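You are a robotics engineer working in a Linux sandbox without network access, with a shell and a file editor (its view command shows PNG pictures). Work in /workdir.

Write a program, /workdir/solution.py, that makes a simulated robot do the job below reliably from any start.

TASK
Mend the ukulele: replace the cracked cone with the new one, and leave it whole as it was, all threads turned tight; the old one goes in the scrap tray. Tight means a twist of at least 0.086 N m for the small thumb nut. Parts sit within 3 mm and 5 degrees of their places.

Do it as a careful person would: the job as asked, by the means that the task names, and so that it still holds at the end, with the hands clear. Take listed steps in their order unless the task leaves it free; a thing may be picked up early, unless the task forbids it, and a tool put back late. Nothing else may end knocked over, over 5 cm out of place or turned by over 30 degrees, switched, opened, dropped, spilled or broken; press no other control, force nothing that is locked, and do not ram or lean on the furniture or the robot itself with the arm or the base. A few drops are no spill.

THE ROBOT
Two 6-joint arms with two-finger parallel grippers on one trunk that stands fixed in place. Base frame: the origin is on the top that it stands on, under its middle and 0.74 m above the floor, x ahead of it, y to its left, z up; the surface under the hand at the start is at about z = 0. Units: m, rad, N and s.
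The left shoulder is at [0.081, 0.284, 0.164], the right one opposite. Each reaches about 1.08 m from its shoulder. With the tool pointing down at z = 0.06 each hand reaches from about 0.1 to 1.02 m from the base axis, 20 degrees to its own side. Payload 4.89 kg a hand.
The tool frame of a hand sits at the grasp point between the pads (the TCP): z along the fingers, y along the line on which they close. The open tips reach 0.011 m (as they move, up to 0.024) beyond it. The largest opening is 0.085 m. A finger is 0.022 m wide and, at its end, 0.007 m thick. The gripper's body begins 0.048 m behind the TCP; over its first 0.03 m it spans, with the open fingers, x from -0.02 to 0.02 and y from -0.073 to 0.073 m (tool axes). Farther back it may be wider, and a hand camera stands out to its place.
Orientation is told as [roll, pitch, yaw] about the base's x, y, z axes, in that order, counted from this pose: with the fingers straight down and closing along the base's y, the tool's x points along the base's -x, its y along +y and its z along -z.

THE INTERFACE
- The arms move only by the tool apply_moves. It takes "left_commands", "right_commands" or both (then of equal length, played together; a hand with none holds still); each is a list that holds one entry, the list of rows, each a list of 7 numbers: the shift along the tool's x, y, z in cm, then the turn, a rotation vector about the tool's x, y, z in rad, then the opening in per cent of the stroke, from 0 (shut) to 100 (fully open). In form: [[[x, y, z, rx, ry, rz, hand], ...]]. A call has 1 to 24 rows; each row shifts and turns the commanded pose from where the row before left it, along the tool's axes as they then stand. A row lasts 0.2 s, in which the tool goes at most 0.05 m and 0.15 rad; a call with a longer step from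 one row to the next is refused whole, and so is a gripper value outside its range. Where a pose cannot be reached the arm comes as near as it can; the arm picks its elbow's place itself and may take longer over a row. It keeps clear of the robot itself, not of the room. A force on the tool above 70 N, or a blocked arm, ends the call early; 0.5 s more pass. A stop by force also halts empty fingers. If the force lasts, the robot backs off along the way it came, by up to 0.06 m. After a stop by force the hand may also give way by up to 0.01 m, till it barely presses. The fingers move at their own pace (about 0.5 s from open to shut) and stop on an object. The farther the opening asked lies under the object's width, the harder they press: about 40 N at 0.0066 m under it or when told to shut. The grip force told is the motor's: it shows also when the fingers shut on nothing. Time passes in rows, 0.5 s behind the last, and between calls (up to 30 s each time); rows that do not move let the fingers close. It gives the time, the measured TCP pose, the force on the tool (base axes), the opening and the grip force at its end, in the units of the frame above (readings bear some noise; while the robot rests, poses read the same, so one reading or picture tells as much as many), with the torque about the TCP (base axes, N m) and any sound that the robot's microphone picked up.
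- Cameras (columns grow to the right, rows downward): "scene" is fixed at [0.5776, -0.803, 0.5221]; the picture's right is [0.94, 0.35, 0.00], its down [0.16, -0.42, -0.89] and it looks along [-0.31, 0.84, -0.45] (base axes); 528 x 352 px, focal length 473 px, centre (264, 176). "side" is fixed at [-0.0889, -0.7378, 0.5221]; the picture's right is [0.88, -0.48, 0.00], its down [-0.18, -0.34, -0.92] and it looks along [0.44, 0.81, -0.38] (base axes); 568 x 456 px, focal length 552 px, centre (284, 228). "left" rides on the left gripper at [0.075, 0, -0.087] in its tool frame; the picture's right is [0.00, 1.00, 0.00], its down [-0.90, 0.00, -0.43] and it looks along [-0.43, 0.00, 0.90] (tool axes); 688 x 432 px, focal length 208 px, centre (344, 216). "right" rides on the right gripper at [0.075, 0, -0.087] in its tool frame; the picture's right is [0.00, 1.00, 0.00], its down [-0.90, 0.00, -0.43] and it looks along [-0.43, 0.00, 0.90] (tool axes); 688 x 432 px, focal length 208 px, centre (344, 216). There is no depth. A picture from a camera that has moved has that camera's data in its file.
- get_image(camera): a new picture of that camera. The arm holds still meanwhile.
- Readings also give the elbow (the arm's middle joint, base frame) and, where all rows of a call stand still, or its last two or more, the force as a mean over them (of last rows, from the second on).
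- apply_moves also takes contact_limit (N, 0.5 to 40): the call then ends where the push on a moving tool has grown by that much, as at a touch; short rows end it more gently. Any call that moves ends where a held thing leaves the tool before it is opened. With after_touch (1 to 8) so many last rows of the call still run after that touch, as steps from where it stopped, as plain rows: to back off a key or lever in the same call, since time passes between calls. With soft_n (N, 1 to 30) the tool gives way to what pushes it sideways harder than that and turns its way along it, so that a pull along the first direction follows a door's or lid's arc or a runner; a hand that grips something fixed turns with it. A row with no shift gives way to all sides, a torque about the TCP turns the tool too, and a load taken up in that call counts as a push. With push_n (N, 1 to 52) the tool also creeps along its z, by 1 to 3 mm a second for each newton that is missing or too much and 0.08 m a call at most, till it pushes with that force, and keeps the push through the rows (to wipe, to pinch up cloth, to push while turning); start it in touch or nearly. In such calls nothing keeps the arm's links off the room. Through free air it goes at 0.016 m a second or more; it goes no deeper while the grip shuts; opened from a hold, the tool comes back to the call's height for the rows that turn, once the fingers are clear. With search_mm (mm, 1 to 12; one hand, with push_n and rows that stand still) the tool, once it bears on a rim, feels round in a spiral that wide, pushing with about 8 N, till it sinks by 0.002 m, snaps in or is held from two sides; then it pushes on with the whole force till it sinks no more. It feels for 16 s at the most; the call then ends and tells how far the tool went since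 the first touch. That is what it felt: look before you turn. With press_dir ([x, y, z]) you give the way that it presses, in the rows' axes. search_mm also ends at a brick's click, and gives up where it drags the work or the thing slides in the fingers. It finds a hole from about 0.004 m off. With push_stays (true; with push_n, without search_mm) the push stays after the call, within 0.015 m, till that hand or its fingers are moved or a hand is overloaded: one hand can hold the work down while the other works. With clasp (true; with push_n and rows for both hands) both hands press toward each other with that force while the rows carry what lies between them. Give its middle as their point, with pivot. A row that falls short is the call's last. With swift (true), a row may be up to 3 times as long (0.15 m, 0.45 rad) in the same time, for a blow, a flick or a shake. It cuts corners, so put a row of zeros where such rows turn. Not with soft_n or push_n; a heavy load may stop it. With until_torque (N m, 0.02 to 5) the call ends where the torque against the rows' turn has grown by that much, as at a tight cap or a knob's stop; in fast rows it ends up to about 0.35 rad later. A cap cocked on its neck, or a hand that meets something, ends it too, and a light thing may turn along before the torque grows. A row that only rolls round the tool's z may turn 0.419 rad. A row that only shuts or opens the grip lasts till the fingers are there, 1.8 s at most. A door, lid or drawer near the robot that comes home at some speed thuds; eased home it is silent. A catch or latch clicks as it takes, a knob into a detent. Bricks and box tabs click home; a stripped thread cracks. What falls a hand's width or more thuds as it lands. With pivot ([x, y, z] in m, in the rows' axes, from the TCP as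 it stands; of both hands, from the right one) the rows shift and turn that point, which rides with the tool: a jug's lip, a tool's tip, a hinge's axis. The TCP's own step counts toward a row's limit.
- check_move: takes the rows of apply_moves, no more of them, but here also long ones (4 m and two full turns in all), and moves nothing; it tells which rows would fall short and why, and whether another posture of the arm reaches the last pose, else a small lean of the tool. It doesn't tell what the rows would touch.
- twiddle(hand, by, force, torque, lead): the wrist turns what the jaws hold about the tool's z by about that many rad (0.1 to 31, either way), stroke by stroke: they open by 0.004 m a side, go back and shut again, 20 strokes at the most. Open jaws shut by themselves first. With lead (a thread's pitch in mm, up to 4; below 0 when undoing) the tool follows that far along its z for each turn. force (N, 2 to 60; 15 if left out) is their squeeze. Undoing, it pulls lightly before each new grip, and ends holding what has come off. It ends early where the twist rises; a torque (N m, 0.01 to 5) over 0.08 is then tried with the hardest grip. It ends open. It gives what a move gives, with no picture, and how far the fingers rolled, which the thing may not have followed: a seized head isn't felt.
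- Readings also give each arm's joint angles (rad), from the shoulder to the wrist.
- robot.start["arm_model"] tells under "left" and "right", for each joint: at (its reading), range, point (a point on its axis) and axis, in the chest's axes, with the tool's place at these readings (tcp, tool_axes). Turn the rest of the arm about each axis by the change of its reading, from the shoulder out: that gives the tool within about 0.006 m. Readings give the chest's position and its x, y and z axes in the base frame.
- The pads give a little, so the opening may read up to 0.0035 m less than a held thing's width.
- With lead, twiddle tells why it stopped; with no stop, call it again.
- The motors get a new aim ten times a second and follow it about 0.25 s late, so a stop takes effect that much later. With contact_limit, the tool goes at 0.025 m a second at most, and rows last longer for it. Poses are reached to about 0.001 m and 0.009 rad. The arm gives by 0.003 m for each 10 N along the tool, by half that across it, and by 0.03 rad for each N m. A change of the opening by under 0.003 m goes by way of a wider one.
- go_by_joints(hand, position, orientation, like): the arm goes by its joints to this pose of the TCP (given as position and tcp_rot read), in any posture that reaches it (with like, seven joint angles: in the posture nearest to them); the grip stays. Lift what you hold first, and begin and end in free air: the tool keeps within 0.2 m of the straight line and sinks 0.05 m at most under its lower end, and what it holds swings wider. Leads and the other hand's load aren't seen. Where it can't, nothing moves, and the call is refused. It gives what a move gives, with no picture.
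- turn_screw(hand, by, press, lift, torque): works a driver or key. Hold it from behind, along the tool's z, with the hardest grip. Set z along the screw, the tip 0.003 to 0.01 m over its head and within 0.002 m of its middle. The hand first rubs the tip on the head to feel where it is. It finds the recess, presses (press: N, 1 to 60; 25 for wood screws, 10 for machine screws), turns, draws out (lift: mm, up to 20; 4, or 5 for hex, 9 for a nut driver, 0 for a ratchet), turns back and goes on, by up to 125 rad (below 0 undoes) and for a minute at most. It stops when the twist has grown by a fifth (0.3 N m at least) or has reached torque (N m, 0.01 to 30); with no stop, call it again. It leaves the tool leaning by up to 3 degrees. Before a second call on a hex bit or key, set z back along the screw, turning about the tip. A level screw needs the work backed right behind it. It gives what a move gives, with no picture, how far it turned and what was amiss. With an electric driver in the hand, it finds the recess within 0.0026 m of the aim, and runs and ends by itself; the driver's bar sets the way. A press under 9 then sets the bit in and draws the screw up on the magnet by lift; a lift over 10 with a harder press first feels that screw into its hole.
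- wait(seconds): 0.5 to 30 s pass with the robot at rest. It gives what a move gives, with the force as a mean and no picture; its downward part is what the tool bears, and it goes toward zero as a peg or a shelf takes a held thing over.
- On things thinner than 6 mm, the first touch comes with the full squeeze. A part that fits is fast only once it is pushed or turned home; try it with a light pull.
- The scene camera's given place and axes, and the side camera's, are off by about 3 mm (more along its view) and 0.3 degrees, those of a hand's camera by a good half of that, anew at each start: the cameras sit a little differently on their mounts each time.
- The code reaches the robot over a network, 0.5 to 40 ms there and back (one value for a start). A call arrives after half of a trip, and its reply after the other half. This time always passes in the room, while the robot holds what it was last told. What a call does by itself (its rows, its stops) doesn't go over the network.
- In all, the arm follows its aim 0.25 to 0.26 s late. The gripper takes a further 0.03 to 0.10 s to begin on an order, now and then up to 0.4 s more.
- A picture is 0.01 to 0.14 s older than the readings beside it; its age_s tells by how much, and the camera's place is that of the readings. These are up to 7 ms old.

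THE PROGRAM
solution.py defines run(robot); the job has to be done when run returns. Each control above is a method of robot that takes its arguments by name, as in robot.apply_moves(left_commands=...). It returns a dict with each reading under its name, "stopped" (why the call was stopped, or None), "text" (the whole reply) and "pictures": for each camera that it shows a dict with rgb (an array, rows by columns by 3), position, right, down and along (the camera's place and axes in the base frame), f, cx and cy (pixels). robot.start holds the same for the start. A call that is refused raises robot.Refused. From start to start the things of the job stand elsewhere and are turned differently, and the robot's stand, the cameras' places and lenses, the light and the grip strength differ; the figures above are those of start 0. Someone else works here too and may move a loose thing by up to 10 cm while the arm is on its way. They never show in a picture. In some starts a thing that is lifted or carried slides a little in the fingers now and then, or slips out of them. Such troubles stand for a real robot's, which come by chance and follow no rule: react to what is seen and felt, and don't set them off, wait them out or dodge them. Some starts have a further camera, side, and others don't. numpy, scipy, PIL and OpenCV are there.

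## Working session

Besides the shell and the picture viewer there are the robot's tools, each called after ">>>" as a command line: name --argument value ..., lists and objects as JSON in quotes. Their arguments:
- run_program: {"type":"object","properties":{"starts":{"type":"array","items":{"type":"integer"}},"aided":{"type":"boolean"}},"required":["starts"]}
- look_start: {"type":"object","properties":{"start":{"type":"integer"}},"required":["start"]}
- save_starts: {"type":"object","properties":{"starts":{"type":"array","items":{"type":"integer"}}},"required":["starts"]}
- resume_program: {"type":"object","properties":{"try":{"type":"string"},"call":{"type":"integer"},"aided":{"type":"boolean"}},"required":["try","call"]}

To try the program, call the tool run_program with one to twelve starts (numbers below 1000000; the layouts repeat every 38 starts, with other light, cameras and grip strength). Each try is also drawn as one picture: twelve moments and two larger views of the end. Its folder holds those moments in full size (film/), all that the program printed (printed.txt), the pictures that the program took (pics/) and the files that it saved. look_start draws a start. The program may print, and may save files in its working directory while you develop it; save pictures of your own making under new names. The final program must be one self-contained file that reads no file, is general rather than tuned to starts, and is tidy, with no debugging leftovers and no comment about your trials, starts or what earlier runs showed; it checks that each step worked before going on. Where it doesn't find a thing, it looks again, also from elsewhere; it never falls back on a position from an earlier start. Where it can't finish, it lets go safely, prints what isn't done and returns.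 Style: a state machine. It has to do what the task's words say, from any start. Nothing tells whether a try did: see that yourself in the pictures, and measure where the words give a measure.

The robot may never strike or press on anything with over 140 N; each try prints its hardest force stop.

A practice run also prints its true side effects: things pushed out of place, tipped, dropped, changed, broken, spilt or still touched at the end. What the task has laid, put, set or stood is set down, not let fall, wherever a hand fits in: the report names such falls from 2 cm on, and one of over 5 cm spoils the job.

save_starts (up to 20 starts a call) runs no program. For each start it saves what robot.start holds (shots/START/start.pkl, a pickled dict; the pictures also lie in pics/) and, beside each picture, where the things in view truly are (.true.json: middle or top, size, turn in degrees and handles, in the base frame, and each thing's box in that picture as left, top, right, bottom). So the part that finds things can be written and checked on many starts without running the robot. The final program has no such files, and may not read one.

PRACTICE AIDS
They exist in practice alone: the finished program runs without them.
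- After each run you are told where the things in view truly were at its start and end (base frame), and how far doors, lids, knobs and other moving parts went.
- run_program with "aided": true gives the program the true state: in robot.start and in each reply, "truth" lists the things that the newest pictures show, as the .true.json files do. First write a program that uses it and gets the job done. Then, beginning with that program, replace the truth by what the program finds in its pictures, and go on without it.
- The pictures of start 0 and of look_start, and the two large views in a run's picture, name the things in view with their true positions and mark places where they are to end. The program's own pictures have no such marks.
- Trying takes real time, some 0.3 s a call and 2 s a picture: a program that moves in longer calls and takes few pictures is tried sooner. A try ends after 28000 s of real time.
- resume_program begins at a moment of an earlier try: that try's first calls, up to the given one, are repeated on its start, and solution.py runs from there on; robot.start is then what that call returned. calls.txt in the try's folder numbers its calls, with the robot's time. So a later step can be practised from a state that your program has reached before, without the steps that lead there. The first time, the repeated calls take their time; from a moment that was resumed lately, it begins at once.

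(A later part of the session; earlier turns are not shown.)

```bash
cd /workdir; cat dev/src/e_parts.py; cat dev/src/f_bench.py
```

```text
# ---------------------------------------------------------------- the parts

TIGHTENING_TORQUE = 0.2     # N m; well over what counts as tight
LOOSENING_TORQUE = 0.6
LEANS = (-0.68, 0.9)        # how far the hand may lean: with its camera down, and with it up
SLACK = 12 * MM             # by which the fingers open wider than what they take
SCANT_SLACK = 7 * MM        # the same in a tight spot


class Part:
    """A piece of the ukulele and what is known of it. Lengths are given in mm."""

    def __init__(self, name, shape, bulk, seat, grasp, width, headroom,
                 period=None, shelf=None, search=0, pinches=()):
        self.name, self.shape = name, shape
        self.bulk = np.random.default_rng(0).permutation(bulk) * MM
        self.seat = frame_mm(*seat)                 # its place in the ukulele's frame
        self.shelf = shelf and frame_mm(*shelf)     # where it waits on the ukulele's top, if it is small
        self.grasp = frame_mm(*grasp)               # the hand's pose in its own frame
        self.width = width * MM                     # between the pads
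        self.headroom = headroom * MM               # the lift that frees it from its seat
        self.period = period                        # the turn after which it is the same; None if round
        self.search = search                        # how far to feel round for its seat
        self.pinches = pinches                      # other holds: width, way of closing, points between the pads
        self.entry = self.seat                      # where it comes to bear when it is put in
        self.pose = None                            # where it was last
        self.held = None                            # its pose in the hand's frame
        self.astray = False                         # whether it may have fallen or tipped since
        self.done = False                           # whether the present stage is through with it

    @property
    def small(self):
        return self.shelf is not None

    def freedom(self, spread_mm):
        return LEVEL * spread_mm * [1, 1, 1, self.period is not None, 1, 1]

    def stands_at(self, place, within, turn=PI):
        """Whether it was last seen upright at this place, and turned the same way."""
        off = wrap(angles_of(self.pose)[0] - angles_of(place)[0], self.period) if self.period else 0.0
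        return (apart(self.pose, place) < within and abs(self.pose[2, 3] - place[2, 3]) < 2.5 * MM
                and tilt_of(self.pose) < 0.05 and abs(off) <= turn)

    def true_grips(self, pose, yaw):
        """The hand's poses from which it can be put straight into the ukulele."""
        if self.period is None:
            turns = yaw - angles_of(pose)[0] + np.arange(24) * PI / 12
        else:
            turns = (0.0, PI)
        return np.array([pose @ self.grasp @ frame(yaw=turn) for turn in turns])

    def pinch_grips(self, pinch, chance):
        """Random poses of the hand that squeeze it across, however it lies, and how well each covers it."""
        width, closing, contacts = pinch[0] * MM, pinch[1], pinch[2] * MM
        count, reach = 12000, finger_reach(width)
        up = unit(np.column_stack([chance.uniform(-1.3, 1.3, (count, 2)), np.ones(count)])) @ self.pose[:3, :3]
        across = unit(np.cross([0, 0, 1], up)) if closing is None else np.tile(closing, (count, 1))
        across = across * chance.choice([-1, 1], (count, 1))
        up = unit(up - (up * across).sum(1, keepdims=True) * across)
        along = np.cross(across, up)
        grips = np.tile(np.eye(4), (count, 1, 1))
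        grips[:, :3, :3] = np.stack([along, across, up], axis=2)
        grips[:, :3, 3] = (chance.choice(contacts, count) + along * chance.uniform(-9, 9, (count, 1)) * MM
                           + up * (reach - chance.uniform(1, 9, (count, 1)) * MM))
        touch = apply_each(inverse(grips), contacts)
        cover = ramp(abs(touch[..., 0]), 10 * MM, 5 * MM) * (touch[..., 2] > MM - reach)
        around = self.bulk[np.linalg.norm(self.bulk - contacts.mean(axis=0), axis=1) < 0.04]
        x, y, z = np.moveaxis(apply_each(inverse(grips), around[:350]), 2, 0)
        fouled = ((abs(x) < 12 * MM) & (abs(y) > width / 2 + MM) & (z > -reach)).any(1)
        keep = ((cover > 0.1).sum(1) >= 4) & ~fouled & (tilt_of(self.pose @ grips) < LEANS[1])
        return grips[keep], cover[keep].sum(1)

    def righting(self, helds):
        """For ways of holding it: the hand's pitch that stands it up best, and the tilt that is left.

        What lies upside down is first laid on its side. Where it would only fall back, the hand stays straight.
        """
        x, z = helds[..., 0, 2], helds[..., 2, 2]
        pitches = np.clip(-np.arctan2(x, z), *LEANS)
        left = np.arccos(np.clip(z * np.cos(pitches) - x * np.sin(pitches), -1, 1))
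        futile = max(1.4, tilt_of(self.pose) - 1.05)
        return np.where(left < futile, pitches, 0.0), np.minimum(left, futile)


class Nut(Part):
    """A thumb nut. The heights of its grips are those of the TCP over its foot."""

    THREAD = 38.0   # the turn in rad from the start of its thread to its seat

    def __init__(self, name, seat, shelf, carrying, turning):
        bulk = lathed((3.5, 0), (6, 0), (6, 6), (9, 6), (9, 15), (3.5, 15))
        super().__init__(name, NUT, bulk, seat, (0, 0, carrying), 18, headroom=6, shelf=shelf, search=2.5,
                         pinches=[(18, None, spaced((0, 0, 6.5), (0, 0, 14.5))), (15, [0, 0, 1], ring(3, 7.5, count=8))])
        self.entry = raised(self.seat, 4 * MM)
        self.turning = frame_mm(z=turning)
        self.threaded = True
        self.turned = self.THREAD
        self.tight = False

    def turning_place(self, body):
        """Where the TCP is to be for turning it, as far down its thread as it is now."""
        return place_of(body @ self.seat @ self.turning) + [0, 0, 3 * MM * max(1 - self.turned / self.THREAD, 0)]


def ukulele_parts():
    nuts = [Nut("near nut", (-66, -52, 2), (-60, -108), 27.3, 27.3),
            Nut("tail nut", (0, 84, 5), (-36, -108), 32.0, 34.2),
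            Nut("far nut", (66, -52, 2), (-12, -108), 27.3, 27.3)]
    tailpiece = Part(
        "tailpiece", TAILPIECE, np.vstack([slab((-17, 17), (-25, 25), (0, 3)), slab((-17, 17), (-25, -18), (3, 11.4))]),
        (0, 84, 2), (0, -15, 23.3, -PI / 2), 34, headroom=14, period=2 * PI, shelf=(59, -149), search=3,
        pinches=[(34, [1, 0, 0], np.vstack([spaced((0, -24, 2), (0, 24, 2)), spaced((0, -21, 3), (0, -21, 11))])),
                 (50, [0, 1, 0], spaced((-16, 0, 2), (16, 0, 2))),
                 (3, [0, 0, 1], slab((-14, 14), (-6, 22), (1.5, 1.5), 3.5))])
    strap = [slab(xs, (-8, 8), zs) for xs, zs in (((-50, 50), (27, 27)), ((-50, -50), (2, 27)), ((50, 50), (2, 27)))]
    plate = Part("cover plate", PLATE, np.vstack([lathed((24, 2), (92, 2), (92, 0), (88, 0)), *strap]),
                 (0, 0, 0), (0, 0, 42.3), 16, headroom=17, period=2 * PI, search=3,
                 pinches=[(16, [0, 1, 0], spaced((-12, 0, 24), (12, 0, 24)))])
    biscuit = Part(
        "biscuit bridge", BISCUIT,
        np.vstack([lathed((0, 0), (10, 0), (10, 6), (20, 6), (20, 13.5), (0, 13.5)), slab((-18, 18), (-2, 2), (14, 22))]),
        (0, 0, -7), (0, 0, 39.2), 4, headroom=9, period=PI, shelf=(24, -104), search=3,
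        pinches=[(40, None, spaced((0, 0, 6.5), (0, 0, 13))), (4, [0, 1, 0], spaced((-17, 0, 19), (17, 0, 19))),
                 (7.5, [0, 0, 1], ring(17, 9.75, count=72))])
    cone = lathed((74, 0), (74, 2), (20, 21), (20, 27), (10.5, 27), (10.5, 21), (0, 21))
    old_cone, new_cone = (Part(name, CONE, cone, (0, 0, -28), (0, 0, 43.6), 40, headroom=31,
                               pinches=[(40, None, spaced((0, 0, 22), (0, 0, 27), 0.5))])
                          for name in ("cracked cone", "new cone"))
    return nuts, tailpiece, plate, biscuit, old_cone, new_cone


# ---------------------------------------------------------------- finding things

class Bench:
    """Moves the hands about over the table and finds the things on it."""

    HOME = frame(0.35, 0.0, HIGH)               # high over the middle of the work space
    GRID = grid_round((0.35, 0.25), 0.5, 5 * MM)    # the part of the table that is used
    VANTAGES = [(0.38, 0.02), (0.36, 0.30), (0.52, 0.30), (0.34, -0.16)]

    def __init__(self, robot):
        self.left, self.right = Arm(robot, "left"), Arm(robot, "right")
        self.arm = None             # the arm at work
        self.load = None            # the part in its hand
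        self.body = None            # the ukulele's pose
        self.tray = None
        self.bare = None            # where the table is bare, on the grid
        self.shunned = np.zeros(self.GRID.shape[:2])    # how often a part could not be laid there
        self.margin = 8 * MM        # by which a load clears what it passes over
        self.chance = np.random.default_rng(0)
        self.nuts, self.tailpiece, self.plate, self.biscuit, self.old_cone, self.new_cone = ukulele_parts()
        self.parts = [*self.nuts, self.tailpiece, self.plate, self.biscuit, self.old_cone, self.new_cone]

    # ---- moving about

    def use(self, arm):
        if self.arm is not arm:
            self.come_up()
            arm.rise_to(HIGH)
            (self.right if arm is self.left else self.left).rest()
            arm.wake(self.HOME)
            self.arm = arm
        if not arm.calibrated:
            self.calibrate()

    def arms_for(self, *poses):
        """Both arms, the fitter one first. The left does the work, except where only the right has room."""
        left, right = (arm.room_over(place_of(np.array(poses))).min() for arm in (self.left, self.right))
        return (self.left, self.right) if left > -5 * MM or left > right else (self.right, self.left)

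    def come_up(self):
        """Takes the hand that is at work, if any, high over the table."""
        if self.body is not None and self.arm.pose[2, 3] < 0.3:
            self.go_to(self.HOME)

    def relief(self, without=None):
        relief = bare_relief(self.body, self.tray)
        for part in self.parts:
            if part.pose is not None and part is not without and part is not self.load:
                relief.add(apply(part.pose, part.bulk))
        return relief

    def way_to(self, target):
        """Values for the hand that lead over everything to a point over the target.

        An empty hand takes the shortest way, a load the one on which it is lowest over flat ground.
        """
        arm, part, relief = self.arm, self.load, self.relief()
        bulk = apply(part.held, part.bulk) if part else np.zeros((0, 3))
        hand = hand_bulk(arm.gap)
        margin = self.margin if part else 20 * MM
        roof = Relief(np.maximum(relief.grown(0.7 * margin).heights, 37 * MM))
        start, end = arm.values, arm.values_of(target)
        share = np.linspace(0, 1, 40)[:, None]
        aside = np.array([start[1] - end[1], end[0] - start[0], 0, 0, 0, 0]) * share * (1 - share)
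        bends = sorted(np.linspace(-2, 2, 9), key=abs)
        ways = [start + share * (end - start) + aside * (first + share * (second - first))
                for first in bends for second in bends]

        def lifted(way, points):
            room = roof.clearance(frames(way), points)
            heights = way[:, 2] + np.maximum(margin - minimum_filter1d(room, 3), 0)
            heights = np.minimum(np.maximum.accumulate(heights), np.maximum.accumulate(heights[::-1])[::-1])
            return np.column_stack([way[:, :2], heights, way[:, 3:]])

        floor = relief.grown(-20 * MM)
        coarse = np.vstack([thinned(hand, 200), bulk[:300]])
        foot = -bulk[:, 2].min() if part else 0.0

        def cost(way):
            way = lifted(way, coarse)
            cramped = 100 * np.maximum(-arm.room(frames(way)) - 5 * MM, 0).max()
            if part:
                fall = way[1:, 2] - foot - floor.under(way[1:]) + 5 * MM
                return cramped + np.linalg.norm(np.diff(way[:, :2], axis=0), axis=1) @ fall ** 2
            return cramped + np.linalg.norm(np.diff(np.vstack([start, way, end])[:, :3], axis=0), axis=1).sum()

        way = min(ways, key=cost)
        outward = np.array([*unit(way[20, :2] - arm.foot), 0, 0, 0, 0]) * share * (1 - share)
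        way = min((way + bulge * outward for bulge in (0.0, 0.15, 0.3, 0.45, 0.6)), key=cost)
        return lifted(way, np.vstack([hand, bulk]))

    def go_to(self, target):
        """Takes the empty hand to a pose from above."""
        arm = self.arm
        if apart(arm.pose, target) > 12 * MM or arm.misses(target)[1] > 0.2:
            way = self.way_to(target)
            arm.rise_to(way[0, 2], 0.02)
            arm.follow(way, 0.025)
        arm.move(target, 5 * MM, contact_limit=6)

    def overviews(self):
        """Pictures from where the left hand's camera looks straight down on much of the table."""
        for x, y in self.VANTAGES:
            self.come_up()
            self.left.open_to(Arm.STROKE)
            self.left.move(frame(x, y, 0.35, 0.0, 0.44))
            yield self.left.look()

    def views_round(self, place, height):
        """Pictures of a place from four sides, with the hand at least this high over it."""
        self.use(self.arms_for(frame(*place))[0])
        arm, views = self.arm, []
        arm.open_to(Arm.STROKE)
        roof = self.relief().grown(10 * MM)
        for turn in (-0.75, -0.25, 0.25, 0.75):
            hand = frame(*place[:2], max(place[2] + height, TOP_HEIGHT + 0.05), arm.mid_yaw + turn * PI)
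            hand = raised(hand, max(0.0, 15 * MM - roof.clearance(hand[None], hand_bulk(Arm.STROKE))[0]))
            if arm.reaches(hand):
                self.go_to(hand)
                views.append(arm.look())
        return views

    # ---- the ukulele, the tray and the table

    def find_body(self):
        for view in self.overviews():
            for guess in BODY.spots(view, place_of(view.hand), 0.35, TOP_HEIGHT, np.arange(48) * PI / 24, 2):
                pose, score = BODY.find_near([view], guess, LEVEL * 9)
                if score > 0.45:
                    return pose
        raise Trouble("the ukulele was not found")

    def calibrate(self):
        arm, views = self.arm, []
        body = self.find_body() if self.body is None else self.body
        arm.open_to(Arm.STROKE)
        for x, y, z, yaw, pitch in ((20, 0, 100, 0, 0.5), (10, 80, 67, 0, 0), (10, -110, 67, 0, 0),
                                    (0, -120, 67, -PI / 2, 0), (0, -50, 107, PI / 2, 0.35), (0, 40, 67, PI / 2, 0)):
            arm.move(frame(*place_of(body @ frame_mm(x, y, z)), yaw, pitch))
            views.append(arm.look())
        mount, body, score = calibrate(views, BODY, BODY.find_near(views[:1], body, LEVEL * 9)[0], arm.mount)
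        if score < 0.45:
            raise Trouble("the hand camera could not be calibrated")
        arm.mount, arm.calibrated = mount, True
        self.note_body(body)

    def note_body(self, body):
        """Notes where the ukulele lies. The parts on it move with it."""
        for part in self.parts:
            if self.body is None and part is not self.new_cone:
                part.pose = body @ part.seat
            elif part.pose is not None and self.on_body(part.pose):
                part.pose = body @ inverse(self.body) @ part.pose
        self.body = body

    def on_body(self, pose):
        x, y, _ = place_of(inverse(self.body) @ pose) / MM
        return cv2.pointPolygonTest(body_outline()[:, :2].astype(np.float32), (x, y), False) > 0

    def past_load(self, view):
        return view.without(apply(view.hand @ self.load.held, self.load.shape.points)) if self.load else view

    def follow_body(self, view):
        """The ukulele lies loose in its cradle, so it is measured anew before each step."""
        view = self.past_load(view)
        for spread in (4, 12):
            pose, score = BODY.find_near([view], self.body, LEVEL * spread * [1, 1, 1, 0.5, 1, 1])
            if score > 0.45:
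                return self.note_body(pose)
        if self.load:
            raise Trouble("the ukulele is not where it was")
        self.use(self.left)
        self.note_body(self.find_body())
        raise Trouble("the ukulele has been moved")

    def spot(self, shape, yaws, count, wanted=lambda pose: True):
        """The pose at which a thing that stands on the table shows best in the overviews, or None."""
        self.use(self.left)
        spread = LEVEL * 8 * [1, 1, 1, len(yaws) > 1, 1, 1]
        best, best_score = None, 0.55
        for view in self.overviews():
            for guess in filter(wanted, shape.spots(view, place_of(view.hand), 0.45, 0.0, yaws, count)):
                pose, score = shape.find_near([view], guess, spread)
                if score > best_score:
                    best, best_score = pose, score
        return best

    def find_tray(self):
        tray = self.spot(TRAY, np.arange(12) * PI / 24, 2)
        if tray is None:
            raise Trouble("the scrap tray was not found")
        self.tray = tray

    def spot_new_cone(self):
        """Where the new cone lies flat on the table, or None."""
        taken = (self.plate.pose, self.old_cone.pose, frame(*self.left.foot))
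        return self.spot(BRIGHT_CONE, [0.0], 5,
                         lambda pose: pose[1, 3] > self.body[1, 3] and all(apart(pose, other) > 0.1 for other in taken))

    def clear_of_foot(self, part, pose):
        """The nearest pose at which a part can be lifted past the left arm's shoulder."""
        away = place_of(pose)[:2] - self.left.foot
        return frame(*unit(away) * max(0.0, part.shape.size + 0.125 - np.linalg.norm(away))) @ pose

    def map_table(self):
        """Notes where the table is bare, and where it ends on the left: a wall may stand there."""
        self.use(self.left)
        bare = np.any([view.flatten("wood", self.GRID, 0.0) * view.flatten("seen", self.GRID, 0.0) > 0.5
                       for view in self.overviews()], axis=0)
        wide = bare.sum(axis=0) > 15
        if not wide.any():
            raise Trouble("the table was not seen")
        self.bare = cv2.morphologyEx(bare.astype(np.uint8), cv2.MORPH_CLOSE, np.ones((3, 3)))
        self.left.wall = min(self.left.wall, self.GRID[0, wide, 1].max())

    def clear_table(self, relief):
        """For each place on the grid, how far it is from the nearest thing that is not bare table."""
        bare = self.bare * (relief.under(self.GRID) == 0)
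        clear = cv2.distanceTransform(np.pad(bare, 1), cv2.DIST_L2, 5)[1:-1, 1:-1] * 5 * MM
        return np.minimum(clear, np.linalg.norm(self.GRID - self.left.foot, axis=2) - 0.125)

    def free_place(self, part):
        """A bare place on the table, on the left of the ukulele, at which a hand can lay a part."""
        grid, cone = self.GRID, self.new_cone
        clear = self.clear_table(bare_relief(self.body, self.tray))
        for pose in (cone.pose, self.clear_of_foot(cone, cone.pose)):
            clear = np.minimum(clear, np.linalg.norm(grid - place_of(pose)[:2], axis=2) - cone.shape.size)
        clear -= part.shape.size
        arms = [self.arm] if self.load else [self.left, self.right]
        reached = np.array([arm.room_over(grid) > 3 * MM for arm in arms])
        merit = (np.minimum(clear, 0.03) + 0.012 * reached[0] + 0.08 * cv2.blur(reached.any(axis=0) * 1.0, (27, 27))
                 - 0.04 * np.linalg.norm(grid - place_of(self.body)[:2], axis=2) - 0.05 * self.shunned)
        merit[~reached.any(axis=0) | (clear <= 0) | (grid < [part.shape.size, self.body[1, 3] + 0.15]).any(axis=2)] = -1
        if merit.max() < -0.5:
            raise Trouble("there is no free place on the table")
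        place = grid[np.unravel_index(merit.argmax(), merit.shape)]
        self.shunned += np.linalg.norm(grid - place, axis=2) < 0.04
        return frame(*place, 0.0, angles_of(self.body)[0])

    # ---- the parts

    def room_for(self, relief, hands, width, slack=SLACK):
        """By how much the hand clears the relief at these poses, from open till shut on this width."""
        sunk = finger_reach(width) - finger_reach(width + slack)
        return relief.clearance(hands, hand_bulk(width + slack) - [0, 0, sunk])

    def true_grips(self, part, arm):
        """A part's true grips that have room, the handiest for this arm first."""
        hands = part.true_grips(part.pose, arm.easy_yaw)
        room = self.room_for(self.relief(part), hands, part.width)
        yaws = np.array([angles_of(hand)[0] for hand in hands])
        merit = np.minimum(room / MM, 0.0) - 0.5 * abs(wrap(yaws - arm.easy_yaw)) - 0.1 * abs(wrap(yaws - arm.mid_yaw))
        return [hands[at] for at in np.argsort(-merit) if room[at] > -2.5 * MM and tilt_of(hands[at]) < LEANS[1]]

    def inspect(self, part, least=0.6):
        """Looks at a part's place from close above. Gives its pose if it stands there."""
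        self.use(self.arms_for(part.pose)[0])
        arm = self.arm
        hands = [*self.true_grips(part, arm)[:4], frame(*place_of(part.pose @ part.grasp), arm.easy_yaw)]
        hand = next(filter(arm.reaches, (raised(hand, max(0.032, part.headroom + 0.02)) for hand in hands)), None)
        if hand is None:
            return None
        arm.open_to(part.width + 0.03)
        self.go_to(hand)
        view = arm.look()
        if self.on_body(part.pose):
            self.follow_body(view)
        pose, score = part.shape.find_near([view], part.pose, part.freedom(9), counts=13)
        return pose if score > least else None

    def likely_poses(self, part, views, centre, half):
        """The poses within a square at which a part may lie, by the pictures and by what bears it."""
        relief = self.relief(part)
        floor, roof = relief.grown(-3 * MM), relief.grown(3 * MM)
        bulk = np.vstack([part.bulk[:100], thinned(part.shape.points, 30)])
        count = int(np.clip(80 * (half / part.shape.size) ** 2, 4000, 40000))
        values = np.zeros((count, 6))
        values[:, :2] = centre[:2] + self.chance.uniform(-half, half, (count, 2))
        values[:, 4:] = self.chance.normal(0, 0.4, (count, 2))
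        poses = frames(values) @ frame(yaw=angles_of(self.body)[0])
        if part.small:
            poses[:, :3, :3] = Rotation.from_quat(self.chance.normal(size=(count, 4))).as_matrix()
        poses = poses @ inverse(part.shape.centre)
        poses[:, 2, 3] -= floor.clearance(poses, bulk)

        twins = [place_of(other.pose @ other.shape.centre)[:2] for other in self.parts
                 if other.shape is part.shape and other is not part]

        def doubt(some):
            sunk, afloat = -floor.clearance(some, bulk), roof.clearance(some, bulk)
            middles = place_of(some @ part.shape.centre)[:, :2]
            taken = sum(np.linalg.norm(middles - twin, axis=1) < 0.012 for twin in twins)
            odd = 0.3 * ramp(sunk, 1.5 * MM, 5 * MM + 0.1 * part.shape.size) + 0.15 * ramp(afloat, MM, 5 * MM)
            return taken + odd * (1.0 if part.small else 0.35)

        return part.shape.hunt(views, poses, doubt, part.small), doubt

    def resolve(self, part, views, near):
        """The pose of a part that lies about here, however it lies, and its score."""
        shape = FALLEN_NUT if part in self.nuts else part.shape
        poses, doubt = self.likely_poses(part, views, near, 0.6 * shape.size + 5 * MM)
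        spread = [3 * MM] * 3 + [0.15 * (part.period is not None), 0.15, 0.15]
        fits = [shape.refine(views, pose, spread) for pose in shape.unlike(poses, 30 if part.small else 5, True)]
        fits = [(pose, score - doubt(pose[None])[0]) for pose, score in fits]
        pose, score = max(fits, key=lambda fit: fit[1], default=(None, 0.0))
        if pose is None or tilt_of(pose) > 2.5 * MM / shape.size + 0.03:
            return pose, score
        upright = frame(*place_of(pose @ shape.centre), angles_of(pose)[0]) @ inverse(shape.centre)
        rise = -self.relief(part).grown(-3 * MM).clearance(upright[None], part.bulk)[0]
        level, level_score = part.shape.fit(views, raised(upright, rise * (abs(rise) < 3.5 * MM)), part.freedom(3))
        return level if level_score > score - 0.1 else pose, score

    def sightings(self, part):
        """Poses at which a lost part may lie and their scores: round its last place, then all over the table."""
        last = part.pose
        for half in (0.16, 0.4):
            if half < 0.2:
                centre = place_of(last)
                views = self.views_round(np.array([*centre[:2], TOP_HEIGHT]), 0.13)
            else:
                self.use(self.left)
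                centre, views = place_of(self.body), list(self.overviews())
            if not views:
                continue
            for guess in part.shape.unlike(self.likely_poses(part, views, centre, half)[0], 3, False):
                part.pose, near = guess, place_of(guess @ part.shape.centre)
                try:
                    close = self.views_round(near, 0.05 + 0.5 * part.shape.size)
                finally:
                    part.pose = last
                if len(close) > 1:
                    yield self.resolve(part, close, near)

    def search(self, part):
        best, best_score = None, 0.48
        for pose, score in self.sightings(part):
            if score > best_score:
                best, best_score = pose, score
            if score > 0.63:
                break
        if best is None:
            raise Trouble(f"the {part.name} was not found")
        return best

    def stands_on_stud(self, nut):
        """Whether a nut that was lost near its stud is seen upright on it."""
        seat = self.body @ nut.seat
        views = self.views_round(place_of(seat), 0.06) if apart(nut.pose, seat) < 0.04 else []
        spread = np.array([1.5, 1.5, 3, 0, 0, 0]) * MM
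        return len(views) > 1 and NUT_ON_BRASS.find_near(views, raised(seat, 2 * MM), spread)[1] > 0.5

    def find(self, part):
        """Finds a part: standing where it was left, else wherever it has got to."""
        if not part.astray and tilt_of(part.pose) < 0.01:
            pose = self.inspect(part)
            if pose is None and part is self.new_cone and not self.on_body(part.pose):
                moved = self.spot_new_cone()
                if moved is not None:
                    part.pose = moved
                    pose = self.inspect(part)
            if pose is None:
                part.astray = True
            else:
                part.pose = pose
        if part.astray:
            part.pose, part.astray = self.search(part), False
```

```bash
cd /workdir; cat dev/src/g_hands.py
```

```text
# ---------------------------------------------------------------- handling parts

class Workshop(Bench):
    """Picks, carries and places the parts."""

    def __init__(self, robot):
        super().__init__(robot)
        self.width = 0.0            # of the load between the pads
        self.makeshift = False      # whether the load has to be set down and taken anew
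        self.tried = []             # the hand's poses in the grips that have failed since the last good one

    def pinch_grips(self, part):
        """Grips and their widths by which a part that has fallen over can be stood up, the best first."""
        relief, rated = self.relief(part), []
        for pinch in part.pinches:
            width = pinch[0] * MM
            grips, covered = part.pinch_grips(pinch, self.chance)
            if not len(grips):
                continue
            hands, helds = part.pose @ grips, inverse(grips)
            room = np.minimum(*(self.room_for(relief, hands @ frame(z=back), width, SCANT_SLACK) for back in (0, 0.015)))
            snug = sum(self.room_for(relief.grown(2 * MM), hands, width, slack) < 0 for slack in (SCANT_SLACK, SLACK))
            pitches, tilts = part.righting(helds)
            stood = frames(pitches[:, None] * [0, 0, 0, 0, 1, 0])
            fall = Relief().clearance(stood @ helds, part.bulk[:200]) - self.room_for(Relief(), stood, width)
            merit = (0.25 * np.minimum(room / MM, 2.5) + 0.08 * np.minimum(covered, 9) - 0.3 * snug
                     - 0.5 * tilt_of(hands) - 0.4 * abs(pitches) - 4 * np.maximum(tilts - 0.15, 0)
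                     - 0.15 * np.maximum(fall / MM + 1, 0))
            rated += [(value, hand, width) for value, hand in zip(merit[room > -MM], hands[room > -MM])]
        return [(hand, width) for _, hand, width in sorted(rated, key=lambda entry: -entry[0])]

    def failures_like(self, hand):
        """How often a grip much like this one has failed."""
        changes = [inverse(other) @ hand for other in self.tried]
        return sum(np.linalg.norm(place_of(change)) < 0.012 and tilt_of(change) < 0.15 and abs(change[1, 1]) > 0.97
                   for change in changes)

    def choose_grip(self, part, goal):
        """Brings in an arm that can take a part where it lies. Gives the grip, its width, and whether it is a pinch."""
        for arm in self.arms_for(part.pose, goal):
            for pinch in (False, True):
                grips = self.pinch_grips(part) if pinch else [(hand, part.width) for hand in self.true_grips(part, arm)]
                grips = [(hand, width) for hand, width in grips
                         if arm.room(hand) > -0.012 and self.failures_like(hand) < (1 if pinch else 2)]
                for hand, width in [grips[at ** 2] for at in range(40) if at ** 2 < len(grips)] if pinch else grips[:8]:
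                    self.use(arm)
                    if arm.reaches(hand):
                        return hand, width, pinch
        self.tried, part.astray = [], True
        raise Trouble(f"the fingers have no room at the {part.name}")

    def pick(self, part, goal):
        """Takes hold of a part that has just been found, to bring it to a goal."""
        hand, width, pinch = self.choose_grip(part, goal)
        arm = self.arm
        self.tried.append(hand)
        self.makeshift = pinch or arm.room_over(place_of(goal)) < -0.012
        level = tilt_of(part.pose) < 0.01 and not pinch
        tight = pinch and self.room_for(self.relief(part).grown(2 * MM), hand[None], width)[0] < 0
        arm.open_to(width + (SCANT_SLACK if tight else SLACK))
        self.go_to(hand @ frame(z=0.016))
        if level:
            seen, score = part.shape.find_near([arm.look()], part.pose, part.freedom(4))
            if score < 0.45 or apart(seen, part.pose) > 3.5 * MM:
                raise Trouble(f"the {part.name} is not where it was seen")
            hand, part.pose = seen @ inverse(part.pose) @ hand, seen
        arm.settle(hand @ frame(z=0.016), 0.7 * MM)
        part.astray = True
        sunk = finger_reach(width) - finger_reach(arm.opening)
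        if arm.feel_to(hand, 4.0, 2 * MM):
            if arm.misses(hand)[0] > 2.5 * MM:
                raise Trouble(f"the fingers did not get round the {part.name}")
            hand = hand @ frame(z=(inverse(hand) @ arm.pose)[2, 3] + sunk + MM)
        arm.settle(hand, 0.5 * MM)
        arm.shut()
        if abs(arm.gap - width) > 3.5 * MM or arm.gap < width / 2:
            raise Trouble(f"the fingers missed the {part.name}")
        if level:
            seen, score = part.shape.find_near([arm.look()], part.pose, part.freedom(2))
            held = inverse(arm.pose) @ (seen if score > 0.4 else part.pose)
        else:
            held = inverse(hand) @ part.pose
        self.take(part, held, width)

    def take(self, part, held, width):
        if part.period is None and not self.makeshift:
            held = held @ frame(yaw=-angles_of(held)[0])
        self.load, self.width, part.held, part.astray, self.tried = part, width, held, False, []

    def holds(self):
        return self.arm.gap > 0.6 * self.width

    def hand_for(self, pose):
        """The hand's pose that brings the load to this one."""
        part, yaw = self.load, self.arm.easy_yaw
        if part.period == PI:
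            yaw += wrap(angles_of(pose @ inverse(part.held))[0] - yaw, PI) + angles_of(part.held)[0]
        return (pose if part.period == 2 * PI else frame(*place_of(pose), yaw)) @ inverse(part.held)

    def carry(self, hand):
        """Takes the load, as low as it can go, to a point over this pose of the hand."""
        arm, part = self.arm, self.load
        start = arm.pose @ part.held
        shift = self.clear_of_foot(part, start) @ inverse(start)
        if np.linalg.norm(place_of(shift)) > 5 * MM:
            arm.rise_to(arm.pose[2, 3] + 8 * MM - start[2, 3], 4 * MM)
            arm.feel_to(shift @ arm.pose, 5.0, 5 * MM)
        way = self.way_to(hand)
        arm.move(frame(*way[0]), 5 * MM, contact_limit=12)
        arm.follow(way, 5 * MM, contact_limit=6)
        if not self.holds():
            raise Trouble(f"the {part.name} left the fingers")

    def lower(self, hand, headroom):
        """Lowers the load till it bears. Gives the height at which the hand stays over this pose."""
        arm = self.arm
        if not arm.feel_to(raised(hand, headroom), 3.0, 3 * MM):
            arm.settle(raised(hand, headroom))
            if not arm.feel_to(raised(hand, -8 * MM)):
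                raise Trouble(f"the {self.load.name} finds no hold")
        if not self.holds():
            raise Trouble(f"the {self.load.name} left the fingers")
        return arm.pose[2, 3] - hand[2, 3]

    def release(self, width):
        self.arm.open_to(width + SLACK)
        self.arm.back_off(0.025)

    def let_go(self, place):
        """Opens the fingers on a load that bears, and notes that it should now be upright at this height."""
        arm, part = self.arm, self.load
        pose = arm.pose @ part.held
        part.pose = frame(*place_of(pose)[:2], place[2, 3], angles_of(pose)[0])
        part.astray = tilt_of(pose) > 0.1
        self.load = None
        self.release(self.width)

    def set_down(self, place, hand=None):
        hand = self.hand_for(place) if hand is None else hand
        self.carry(raised(hand, 8 * MM))
        if self.lower(hand, 8 * MM) > 12 * MM:
            raise Trouble(f"the place for the {self.load.name} is not free")
        self.let_go(place)

    def flat_places(self, part, wish):
        """Places on the ukulele's top and on the table with room for a part, the nearest first.

        Those on the table come later if they have less free room round them than the wish.
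        """
        relief, reach = self.relief(), part.shape.size + 6 * MM
        on_top = np.all([abs(relief.grown(way * reach).under(self.GRID) - TOP_HEIGHT) < MM for way in (1, -1)], axis=0)
        clear = np.where(on_top, 1.0, self.clear_table(relief))
        good = (clear > reach + 5 * MM) & (self.left.room_over(self.GRID) > 0.015)
        places = np.dstack([self.GRID, on_top * TOP_HEIGHT])[good]
        far = np.linalg.norm(places - place_of(self.arm.pose @ part.held), axis=1)
        return places[np.argsort(far + 3 * np.maximum(wish - clear[good], 0))][::3]

    def standing_hands(self):
        """Flat places, and poses of the hand that set the load down there as nearly upright as can be."""
        arm, part = self.arm, self.load
        hand = frame(pitch=float(part.righting(part.held)[0]))
        stood = hand @ part.held
        hand = frame(*-place_of(stood @ part.shape.centre)[:2], -apply(stood, part.bulk)[:, 2].min()) @ hand
        grips = [(hand, self.width), (frame(yaw=angles_of(stood)[0] * bool(part.period)) @ part.grasp, part.width)]
        needs = [min(self.room_for(Relief(), grip[None], width)[0] - MM, 5 * MM) for grip, width in grips]
        turns = np.array([frame(yaw=arm.values[3] + step * PI / 6) for step in sorted(range(-5, 7), key=abs)])
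        relief = self.relief().grown(6 * MM)
        for place in self.flat_places(part, 0.11 if tilt_of(stood) > 0.5 else 0.0):
            spots = frame(*place) @ turns
            roomy = np.all([(self.room_for(relief, spots @ grip, width) > need) & (arm.room(spots @ grip) > 0)
                            for (grip, width), need in zip(grips, needs)], axis=0)
            for spot in spots[roomy][:2]:
                yield spot, spot @ hand

    def stand_up(self):
        """Sets down a load that is in a makeshift grip, where it can be taken anew."""
        for place, hand in itertools.islice(self.standing_hands(), 60):
            if self.arm.reaches(hand):
                return self.set_down(place, hand)
        self.lay_down()
        raise Trouble("there is no place to stand a part up")

    def lay_down(self):
        """Lowers the load, if there is one, on to whatever is under it."""
        part = self.load
        if part and self.holds():
            self.arm.feel_to(raised(self.arm.pose, -0.2), step=3 * MM)
            self.let_go(self.arm.pose @ part.held)
            part.astray = True

    def seat(self):
        """Lowers the load into its place in the ukulele and keeps hold of it. Tells whether it went in."""
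        arm, part = self.arm, self.load
        self.carry(raised(self.hand_for(self.body @ part.entry), part.headroom))
        for attempt in range(4):
            arm.rise_to(self.hand_for(self.body @ part.entry)[2, 3] + part.headroom + 2 * MM, 5 * MM)
            self.follow_body(arm.look())
            hand = self.hand_for(self.body @ part.entry)
            arm.settle(raised(hand, arm.pose[2, 3] - hand[2, 3]), 0.7 * MM)
            if self.lower(hand, part.headroom) > 1.5 * MM and attempt > 0 and part.search:
                arm.wriggle(part.search)
            if arm.pose[2, 3] - hand[2, 3] < 1.5 * MM and self.holds():
                return True
        return False

    def straddle(self, nut):
        """Puts the open fingers round a nut on its stud."""
        self.use(self.left)
        arm = self.arm
        arm.open_to(nut.width + SLACK)
        self.go_to(raised(frame(*nut.turning_place(self.body), arm.easy_yaw), 0.02))
        self.follow_body(arm.look())
        hand = frame(*nut.turning_place(self.body), arm.easy_yaw)
        arm.settle(raised(hand, 0.02), 0.7 * MM)
        if arm.feel_to(hand, 5.0, 3 * MM) and arm.misses(hand)[0] > 3 * MM:
            nut.astray = True
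            raise Trouble(f"the fingers did not get round the {nut.name}")
        arm.settle(hand)

    def turn(self, nut, angle):
        """Turns the nut between the fingers, tightening it if the angle is above 0. Gives why that stopped."""
        force, torque = (15, TIGHTENING_TORQUE) if angle > 0 else (30, LOOSENING_TORQUE)
        stopped, turned = self.arm.twiddle(angle, force, torque)
        if "nothing" in stopped:
            nut.astray = True
            raise Trouble(f"the {nut.name} is not on its stud")
        nut.turned += math.copysign(turned, angle)
        return stopped

    def undo(self, nut):
        """Turns a nut off its stud and keeps hold of it."""
        self.straddle(nut)
        if not any("come off" in self.turn(nut, -25) for _ in range(5)):
            raise Trouble(f"the {nut.name} does not come off")
        self.makeshift, nut.threaded = False, False
        self.take(nut, inverse(nut.turning), nut.width)

    def drive(self, nut):
        """Turns the nut between the fingers down its thread. Tells whether it has got tight.

        The hand's height drifts as it turns, so that is put right before each turn.
        """
        arm = self.arm
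        arm.open_to(nut.width + SLACK)
        for _ in range(8):
            arm.settle(raised(arm.pose, nut.turning_place(self.body)[2] - arm.pose[2, 3]), 0.25 * MM)
            stopped = self.turn(nut, 2 * PI)
            if stopped:
                break
        self.release(nut.width)
        return "rose to the torque" in stopped

    def square(self, part, nut):
        """Slackens a nut and squeezes the part under it straight."""
        self.straddle(nut)
        self.turn(nut, -PI)
        self.release(nut.width)
        self.arm.open_to(part.width + SLACK)
        hand = raised(part.true_grips(self.body @ part.seat, 0.0)[0], MM)
        self.go_to(hand)
        self.arm.settle(hand)
        self.arm.shut()
        self.release(part.width)
```

```bash
cd /workdir; cat dev/src/h_job.py; cat dev/hook.py; cat dev/inject.py
```

```text
# ---------------------------------------------------------------- the job

class State(enum.Enum):
    SURVEY = "find the ukulele, the tray and the new cone"
    UNSCREW = "take off the thumb nuts"
    STRIP = "take off the tailpiece, the cover plate and the biscuit bridge"
    SCRAP = "put the cracked cone in the scrap tray"
    REBUILD = "fit the new cone, the biscuit bridge, the cover plate and the tailpiece"
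    SCREW = "fit and tighten the thumb nuts"
    CHECK = "check the ukulele"
    DONE = "done"


class Job(Workshop):
    """The state machine. A state looks whether its next part is where it belongs, and else acts on it."""

    TRIES = 20      # passes for one part

    def __init__(self, robot):
        super().__init__(robot)
        self.tries = 0
        self.bare_place = None      # where the cover plate waits on the table

    def run(self, state=State.SURVEY):
        steps = {State.SURVEY: self.survey, State.UNSCREW: self.unscrew, State.STRIP: self.strip,
                 State.SCRAP: self.scrap, State.REBUILD: self.rebuild, State.SCREW: self.screw,
                 State.CHECK: self.check}
        troubled = False
        while state is not State.DONE and self.tries < self.TRIES:
            self.tries += 1
            try:
                if troubled:
                    self.recover()
                state, troubled = steps[state](), False
            except (Trouble, self.left.robot.Refused) as trouble:
                print(f"While trying to {state.value}: {trouble}.")
                troubled = True
        self.withdraw()
        if state is State.DONE:
            print("The ukulele is mended.")
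        else:
            states = list(State)
            print("Not done: " + "; ".join(rest.value for rest in states[states.index(state):-1]) + ".")

    def finish(self, part):
        part.done, self.tries, self.margin = True, 0, 8 * MM

    def recover(self):
        """Takes stock after a trouble: is the load still there, and are the fingers free?"""
        arm, part = self.arm, self.load
        if part and self.holds():
            self.margin = min(self.margin + 6 * MM, 26 * MM)
            return
        if part:
            self.load, part.astray = None, True
            part.pose = frame(*place_of(arm.pose @ part.held)[:2], 0.0, angles_of(self.body)[0])
            part.pose[2, 3] -= self.relief(part).clearance(part.pose[None], part.bulk)[0]
        elif arm:
            arm.open_to(max(arm.gap + 8 * MM, arm.opening))
        if arm and arm.pose[2, 3] < TOP_HEIGHT + 0.06:
            arm.back_off(0.03)

    def withdraw(self):
        """Sets down what the hand may still hold, and takes it clear."""
        for step in (self.lay_down, self.recover, self.come_up):
            try:
                step()
            except (Trouble, self.left.robot.Refused) as trouble:
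                print(f"While letting go: {trouble}.")

    def fetch(self, part, goal, within, turn=PI):
        """Tells whether a part is in the hand with a true grip. If it stands at its goal it is left alone."""
        if not self.load:
            self.find(part)
            if part.stands_at(goal, within, turn):
                self.finish(part)
                return False
            self.pick(part, goal)
        if self.makeshift:
            self.stand_up()
        return self.load is not None

    def fetch_to_fit(self, part, within):
        """As fetch. The grip on a small part is exact enough only if it was taken from its shelf."""
        if not self.fetch(part, self.body @ part.seat, within, 0.07):
            return False
        if part.small and not part.stands_at(self.body @ part.shelf, 0.01):
            self.set_down(self.body @ part.shelf)
        return self.load is not None

    def put_aside(self, part):
        if part.small:
            if self.fetch(part, self.body @ part.shelf, 6 * MM, 0.3):
                self.set_down(self.body @ part.shelf)
        else:
            if self.bare_place is None:
                self.map_table()
            if self.bare_place is None or self.load:
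                self.bare_place = self.free_place(part)
            if self.fetch(part, self.bare_place, 0.015):
                self.set_down(self.bare_place)

    def is_threaded(self, nut):
        """Whether a nut is on its stud. One that the fingers have missed or lost is looked for."""
        if nut.astray and self.stands_on_stud(nut):
            nut.pose, nut.threaded, nut.astray = self.body @ nut.seat, True, False
        elif nut.astray:
            self.find(nut)
            nut.threaded = apart(nut.pose, self.body @ nut.seat) < 2.5 * MM and tilt_of(nut.pose) < 0.2
        return nut.threaded

    def survey(self):
        self.map_table()
        self.new_cone.pose = self.spot_new_cone()
        if self.new_cone.pose is None:
            raise Trouble("the new cone was not found")
        self.find_tray()
        return State.UNSCREW

    def unscrew(self):
        nut = next((nut for nut in self.nuts if not nut.done), None)
        if nut is None:
            return State.STRIP
        if self.is_threaded(nut):
            self.undo(nut)
        self.put_aside(nut)
        return State.UNSCREW

    def strip(self):
        part = next((part for part in (self.tailpiece, self.plate, self.biscuit) if not part.done), None)
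        if part is None:
            return State.SCRAP
        self.put_aside(part)
        return State.STRIP

    def scrap(self):
        cone = self.old_cone
        if cone.done:
            for part in self.parts:
                part.done = part is cone
            return State.REBUILD
        if self.fetch(cone, raised(self.tray, 4 * MM), 0.03):
            self.carry(self.hand_for(raised(self.tray, 0.045)))
            view = self.past_load(self.arm.look())
            pose, score = max((TRAY.find_near([view], self.tray, LEVEL * spread, counts=13) for spread in (8, 30)),
                              key=lambda fit: fit[1])
            if score > 0.5:
                self.tray = pose
                self.set_down(raised(pose, 4 * MM))
            else:
                self.seat()
                self.let_go(self.body @ cone.seat)
                self.find_tray()
        return State.SCRAP

    def rebuild(self):
        part = next((part for part in (self.new_cone, self.biscuit, self.plate, self.tailpiece) if not part.done), None)
        if part is None:
            return State.SCREW
        if self.fetch_to_fit(part, 2.5 * MM):
            seated = self.seat()
            if seated or not part.small:
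                self.let_go(self.body @ part.seat)
                part.astray = not seated
            else:
                self.set_down(self.body @ part.shelf)
        return State.REBUILD

    def screw(self):
        nut = next((nut for nut in self.nuts[::-1] if not nut.done), None)
        if nut is None:
            return State.CHECK
        if self.is_threaded(nut):
            self.straddle(nut)
            was_tight, nut.tight = nut.tight, self.drive(nut)
            if was_tight and nut.tight:
                self.accept(nut)
        elif self.fetch_to_fit(nut, 0.0):
            if self.seat():
                self.load, nut.pose = None, self.body @ nut.seat
                nut.threaded, nut.turned, nut.tight = True, 0.0, False
                nut.tight = self.drive(nut)
            else:
                self.set_down(self.body @ nut.shelf)
        return State.SCREW

    def accept(self, nut):
        """Makes sure that a nut that was tight at two tries is home, and that what it clamps lies straight."""
        if nut.turned < 0.8 * nut.THREAD:
            self.undo(nut)
            raise Trouble(f"the {nut.name} jams on its thread")
        part = self.tailpiece
        if apart(nut.seat, part.seat) < MM and self.tries < self.TRIES - 4:
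            pose = self.inspect(part, 0.4)
            if pose is not None and angle_of(inverse(self.body) @ pose) > 0.05:
                nut.tight = False
                self.square(part, nut)
                raise Trouble(f"the {part.name} has turned with the nut")
        self.finish(nut)

    def check(self):
        for part in (self.tailpiece, self.plate):
            pose = self.inspect(part, 0.4)
            if pose is None or apart(pose, self.body @ part.seat) > 3 * MM:
                raise Trouble(f"the {part.name} is not seen in its place")
        return State.DONE


def run(robot):
    Job(robot).run()

# ======================= practice hook (not part of the final program)
import pickle as _pk, traceback as _tb, functools as _ft, time as _tm
_S={'n':0,'clock':0,'depth':0,'truth':None,'calls':0,'job':None}
def _log(*a):
    with open('log.txt','a') as f: print(f"[{_S['clock']:.0f} c{_S['calls']}]"+' '*_S['depth'],*a,file=f)
def _f(x):
    if isinstance(x,np.ndarray) and x.shape==(4,4): return '<%.1f %.1f %.1f|%.0f %.1f %.1f>'%(*(x[:3,3]*1000),*np.degrees(angles_of(x)))
    if isinstance(x,Part): return x.name
    if isinstance(x,Arm): return x.side
    if isinstance(x,(View,dict)) or callable(x): return '.'
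    if isinstance(x,(tuple,list)): return '('+' '.join(_f(y) for y in x[:5])+')'
    if isinstance(x,(float,np.floating)): return '%.4f'%x
    if isinstance(x,np.ndarray): return str((x*1000).round().tolist())[:40]
    return str(x)[:60]
def _tr(name,near):
    name='small thumb nut' if name.endswith('nut') else name
    c=[t for t in (_S['truth'] or []) if t['name'].endswith(name) and 'centre' in t]
    if not c or near is None: return ''
    t=min(c,key=lambda t:np.linalg.norm(np.array(t['centre'][:2])-near[:2,3]))
    return 'TRUE(%d %d f%d y%d t%d)'%(round(t['centre'][0]*1000),round(t['centre'][1]*1000),round(t['foot_top_z'][0]*1000),(t['yaw']+270)%360-180,t['tilt'])
def _wrap(cls,name,after=None,both=False):
    fn=getattr(cls,name)
    @_ft.wraps(fn)
    def w(self,*a,**k):
        if after is None or both: _log('>',name,*map(_f,a))
        _S['depth']+=1
        try: r=fn(self,*a,**k)
        except Trouble as e:
            if not hasattr(e,'seen'): e.seen=1;_log('!! TROUBLE',name,e)
            raise
        finally: _S['depth']-=1
        if after is not None: _log(name,*map(_f,a),'->',_f(r),after(self,*a))
        return r
    setattr(cls,name,w)
_read=Arm.read
def _read2(self,reply):
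    _S['clock']=reply['clock'];_S['truth']=reply.get('truth',_S['truth']);self.reply=reply;r=_read(self,reply);j=_S['job']
    if j is not None:
        _S['calls']+=1
        st=reply['stopped']
        if st and 'as much as was asked' not in st: _log('STOP',st[:160])
        if j.load is not None and _S['truth']: _log('   ~',_f(self.pose@j.load.held),_tr(j.load.name,self.pose),'gap%.1f'%(self.gap*1000))
    return r
Arm.read=_read2
def _look(self):
    if self.hurried: self._stand()
    rep=self.robot.get_image(camera=self.side);p=dict(rep['pictures'][self.side]);_S['truth']=rep.get('truth');_S['n']+=1;_S['calls']+=1;j=_S['job']
    p.update(hand=self.pose,mount=self.mount,gap=self.gap,truth=_S['truth'],side=self.side,body=j.body,tray=j.tray,load=j.load and (j.load.name,j.load.held),poses={q.name:q.pose for q in j.parts})
    _pk.dump(p,open(f"p{_S['n']:03d}.pkl",'wb'));_log('pic',_S['n'],_f(self.pose))
    return View(p,self.pose,self.mount,self.gap)
Arm.look=_look
_names={id(v):k for k,v in list(globals().items()) if isinstance(v,Shape)}
_fn=Shape.find_near
def _fn2(self,views,pose,*a,**k):
    r=_fn(self,views,pose,*a,**k);n=_names.get(id(self),'?')
    _log('  see',n,_f(r[0]),'s%.2f'%r[1],_tr({'NUT':'nut','TAILPIECE':'tailpiece','PLATE':'cover plate','BISCUIT':'biscuit bridge','CONE':'cone','BRIGHT_CONE':'new cone','TRAY':'scrap tray'}.get(n,'?'),r[0]));return r
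Shape.find_near=_fn2
_st=lambda a,*_:_f(a.pose)+' F'+str(a.reply[a.side+'_wrist_force'])+' gap%.1f'%(a.gap*1000)
for _n in ('settle','feel_to','wriggle','shut','twiddle'): _wrap(Arm,_n,_st)
for _n in ('lower','free_place','take','choose_grip'): _wrap(Job,_n,lambda j,*_:(_f(j.load.held) if j.load else ''))
_wrap(Job,'resolve',lambda j,p,v,near:_tr(p.name,frame(*near)))
_wrap(Job,'find',lambda j,p:_f(p.pose)+_tr(p.name,p.pose),True)
_wrap(Job,'calibrate',lambda j:_f(j.body));_wrap(Job,'map_table',lambda j:_f(j.left.wall))
_wrap(Job,'seat',lambda j:'',True)
for _n in ('pick','search','carry','let_go','set_down','stand_up','recover','straddle','undo','square','finish','withdraw'): _wrap(Job,_n)
_way=Job.way_to
def _way2(self,t):
    w=_way(self,t)
    if self.load: _log('way',*['(%.0f %.0f %.0f)'%tuple((x[:3]-place_of(self.body))*1000+[0,0,1000*apply(self.load.held,self.load.bulk)[:,2].min()]) for x in w[[0,8,16,23,31,39]]])
    return w
Job.way_to=_way2
def _state(name):
    fn=getattr(Job,name)
    def w(self):
        _log('=====',name,self.tries)
        try: return fn(self)
        except Exception as e:
            if not hasattr(e,'seen'): _log('!! TROUBLE',name,repr(e))
            raise
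    setattr(Job,name,w)
for _n in ('survey','unscrew','strip','scrap','rebuild','screw','check'): _state(_n)
def _go(j): j.run()
def run(robot):
    try:
        j=Job(robot);_S['job']=j;_go(j)
    except Exception:
        _log(_tb.format_exc());print(_tb.format_exc()[-600:])

# ---- practice only: lets loads fall at random moments
_I={'plan':{},'rng':None,'key':None,'rows':0}
_ROWS={'near nut':50,'tail nut':75,'far nut':55,'tailpiece':100,'cover plate':130,'biscuit bridge':55,'cracked cone':130,'new cone':130}
_P=0.42;_SEED=2
_play0=Arm._play
def _play2(self,poses,**o):
    j=_S['job']
    if j is None or j.load is None or self.opening!=0.0 or 'search_mm' in o: return _play0(self,poses,**o)
    if _I['rng'] is None: _I['rng']=np.random.default_rng(_SEED+int(abs(self.robot.start['left_position'][0])*1e4+abs(self.robot.start['right_position'][1])*1e6))
    key=(j.load.name,j.old_cone.done)
    if key not in _I['plan']: _I['plan'][key]=int(_I['rng'].uniform(3,_ROWS[key[0]]*0.8)) if _I['rng'].random()<_P else None
    n=_I['plan'][key]
    if n is None: return _play0(self,poses,**o)
    if n>=len(poses)-1:
        _I['plan'][key]=n-(len(poses)-1);return _play0(self,poses,**o)
    _I['plan'][key]=None
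    if n>0 and _play0(self,poses[:n+1],**o): return True
    _log('INJECT',key,_f(self.pose@j.load.held))
    for w in (j.width+0.012,0.0):
        self.opening=w
        self.read(self.robot.apply_moves(**self._commands(np.array([self.pose]*2))))
    if self.gap<0.6*j.width: raise Trouble('the part left the fingers (injected)')
    _log('INJECT: caught again')
    return _play0(self,poses[n:],**o)
Arm._play=_play2
```

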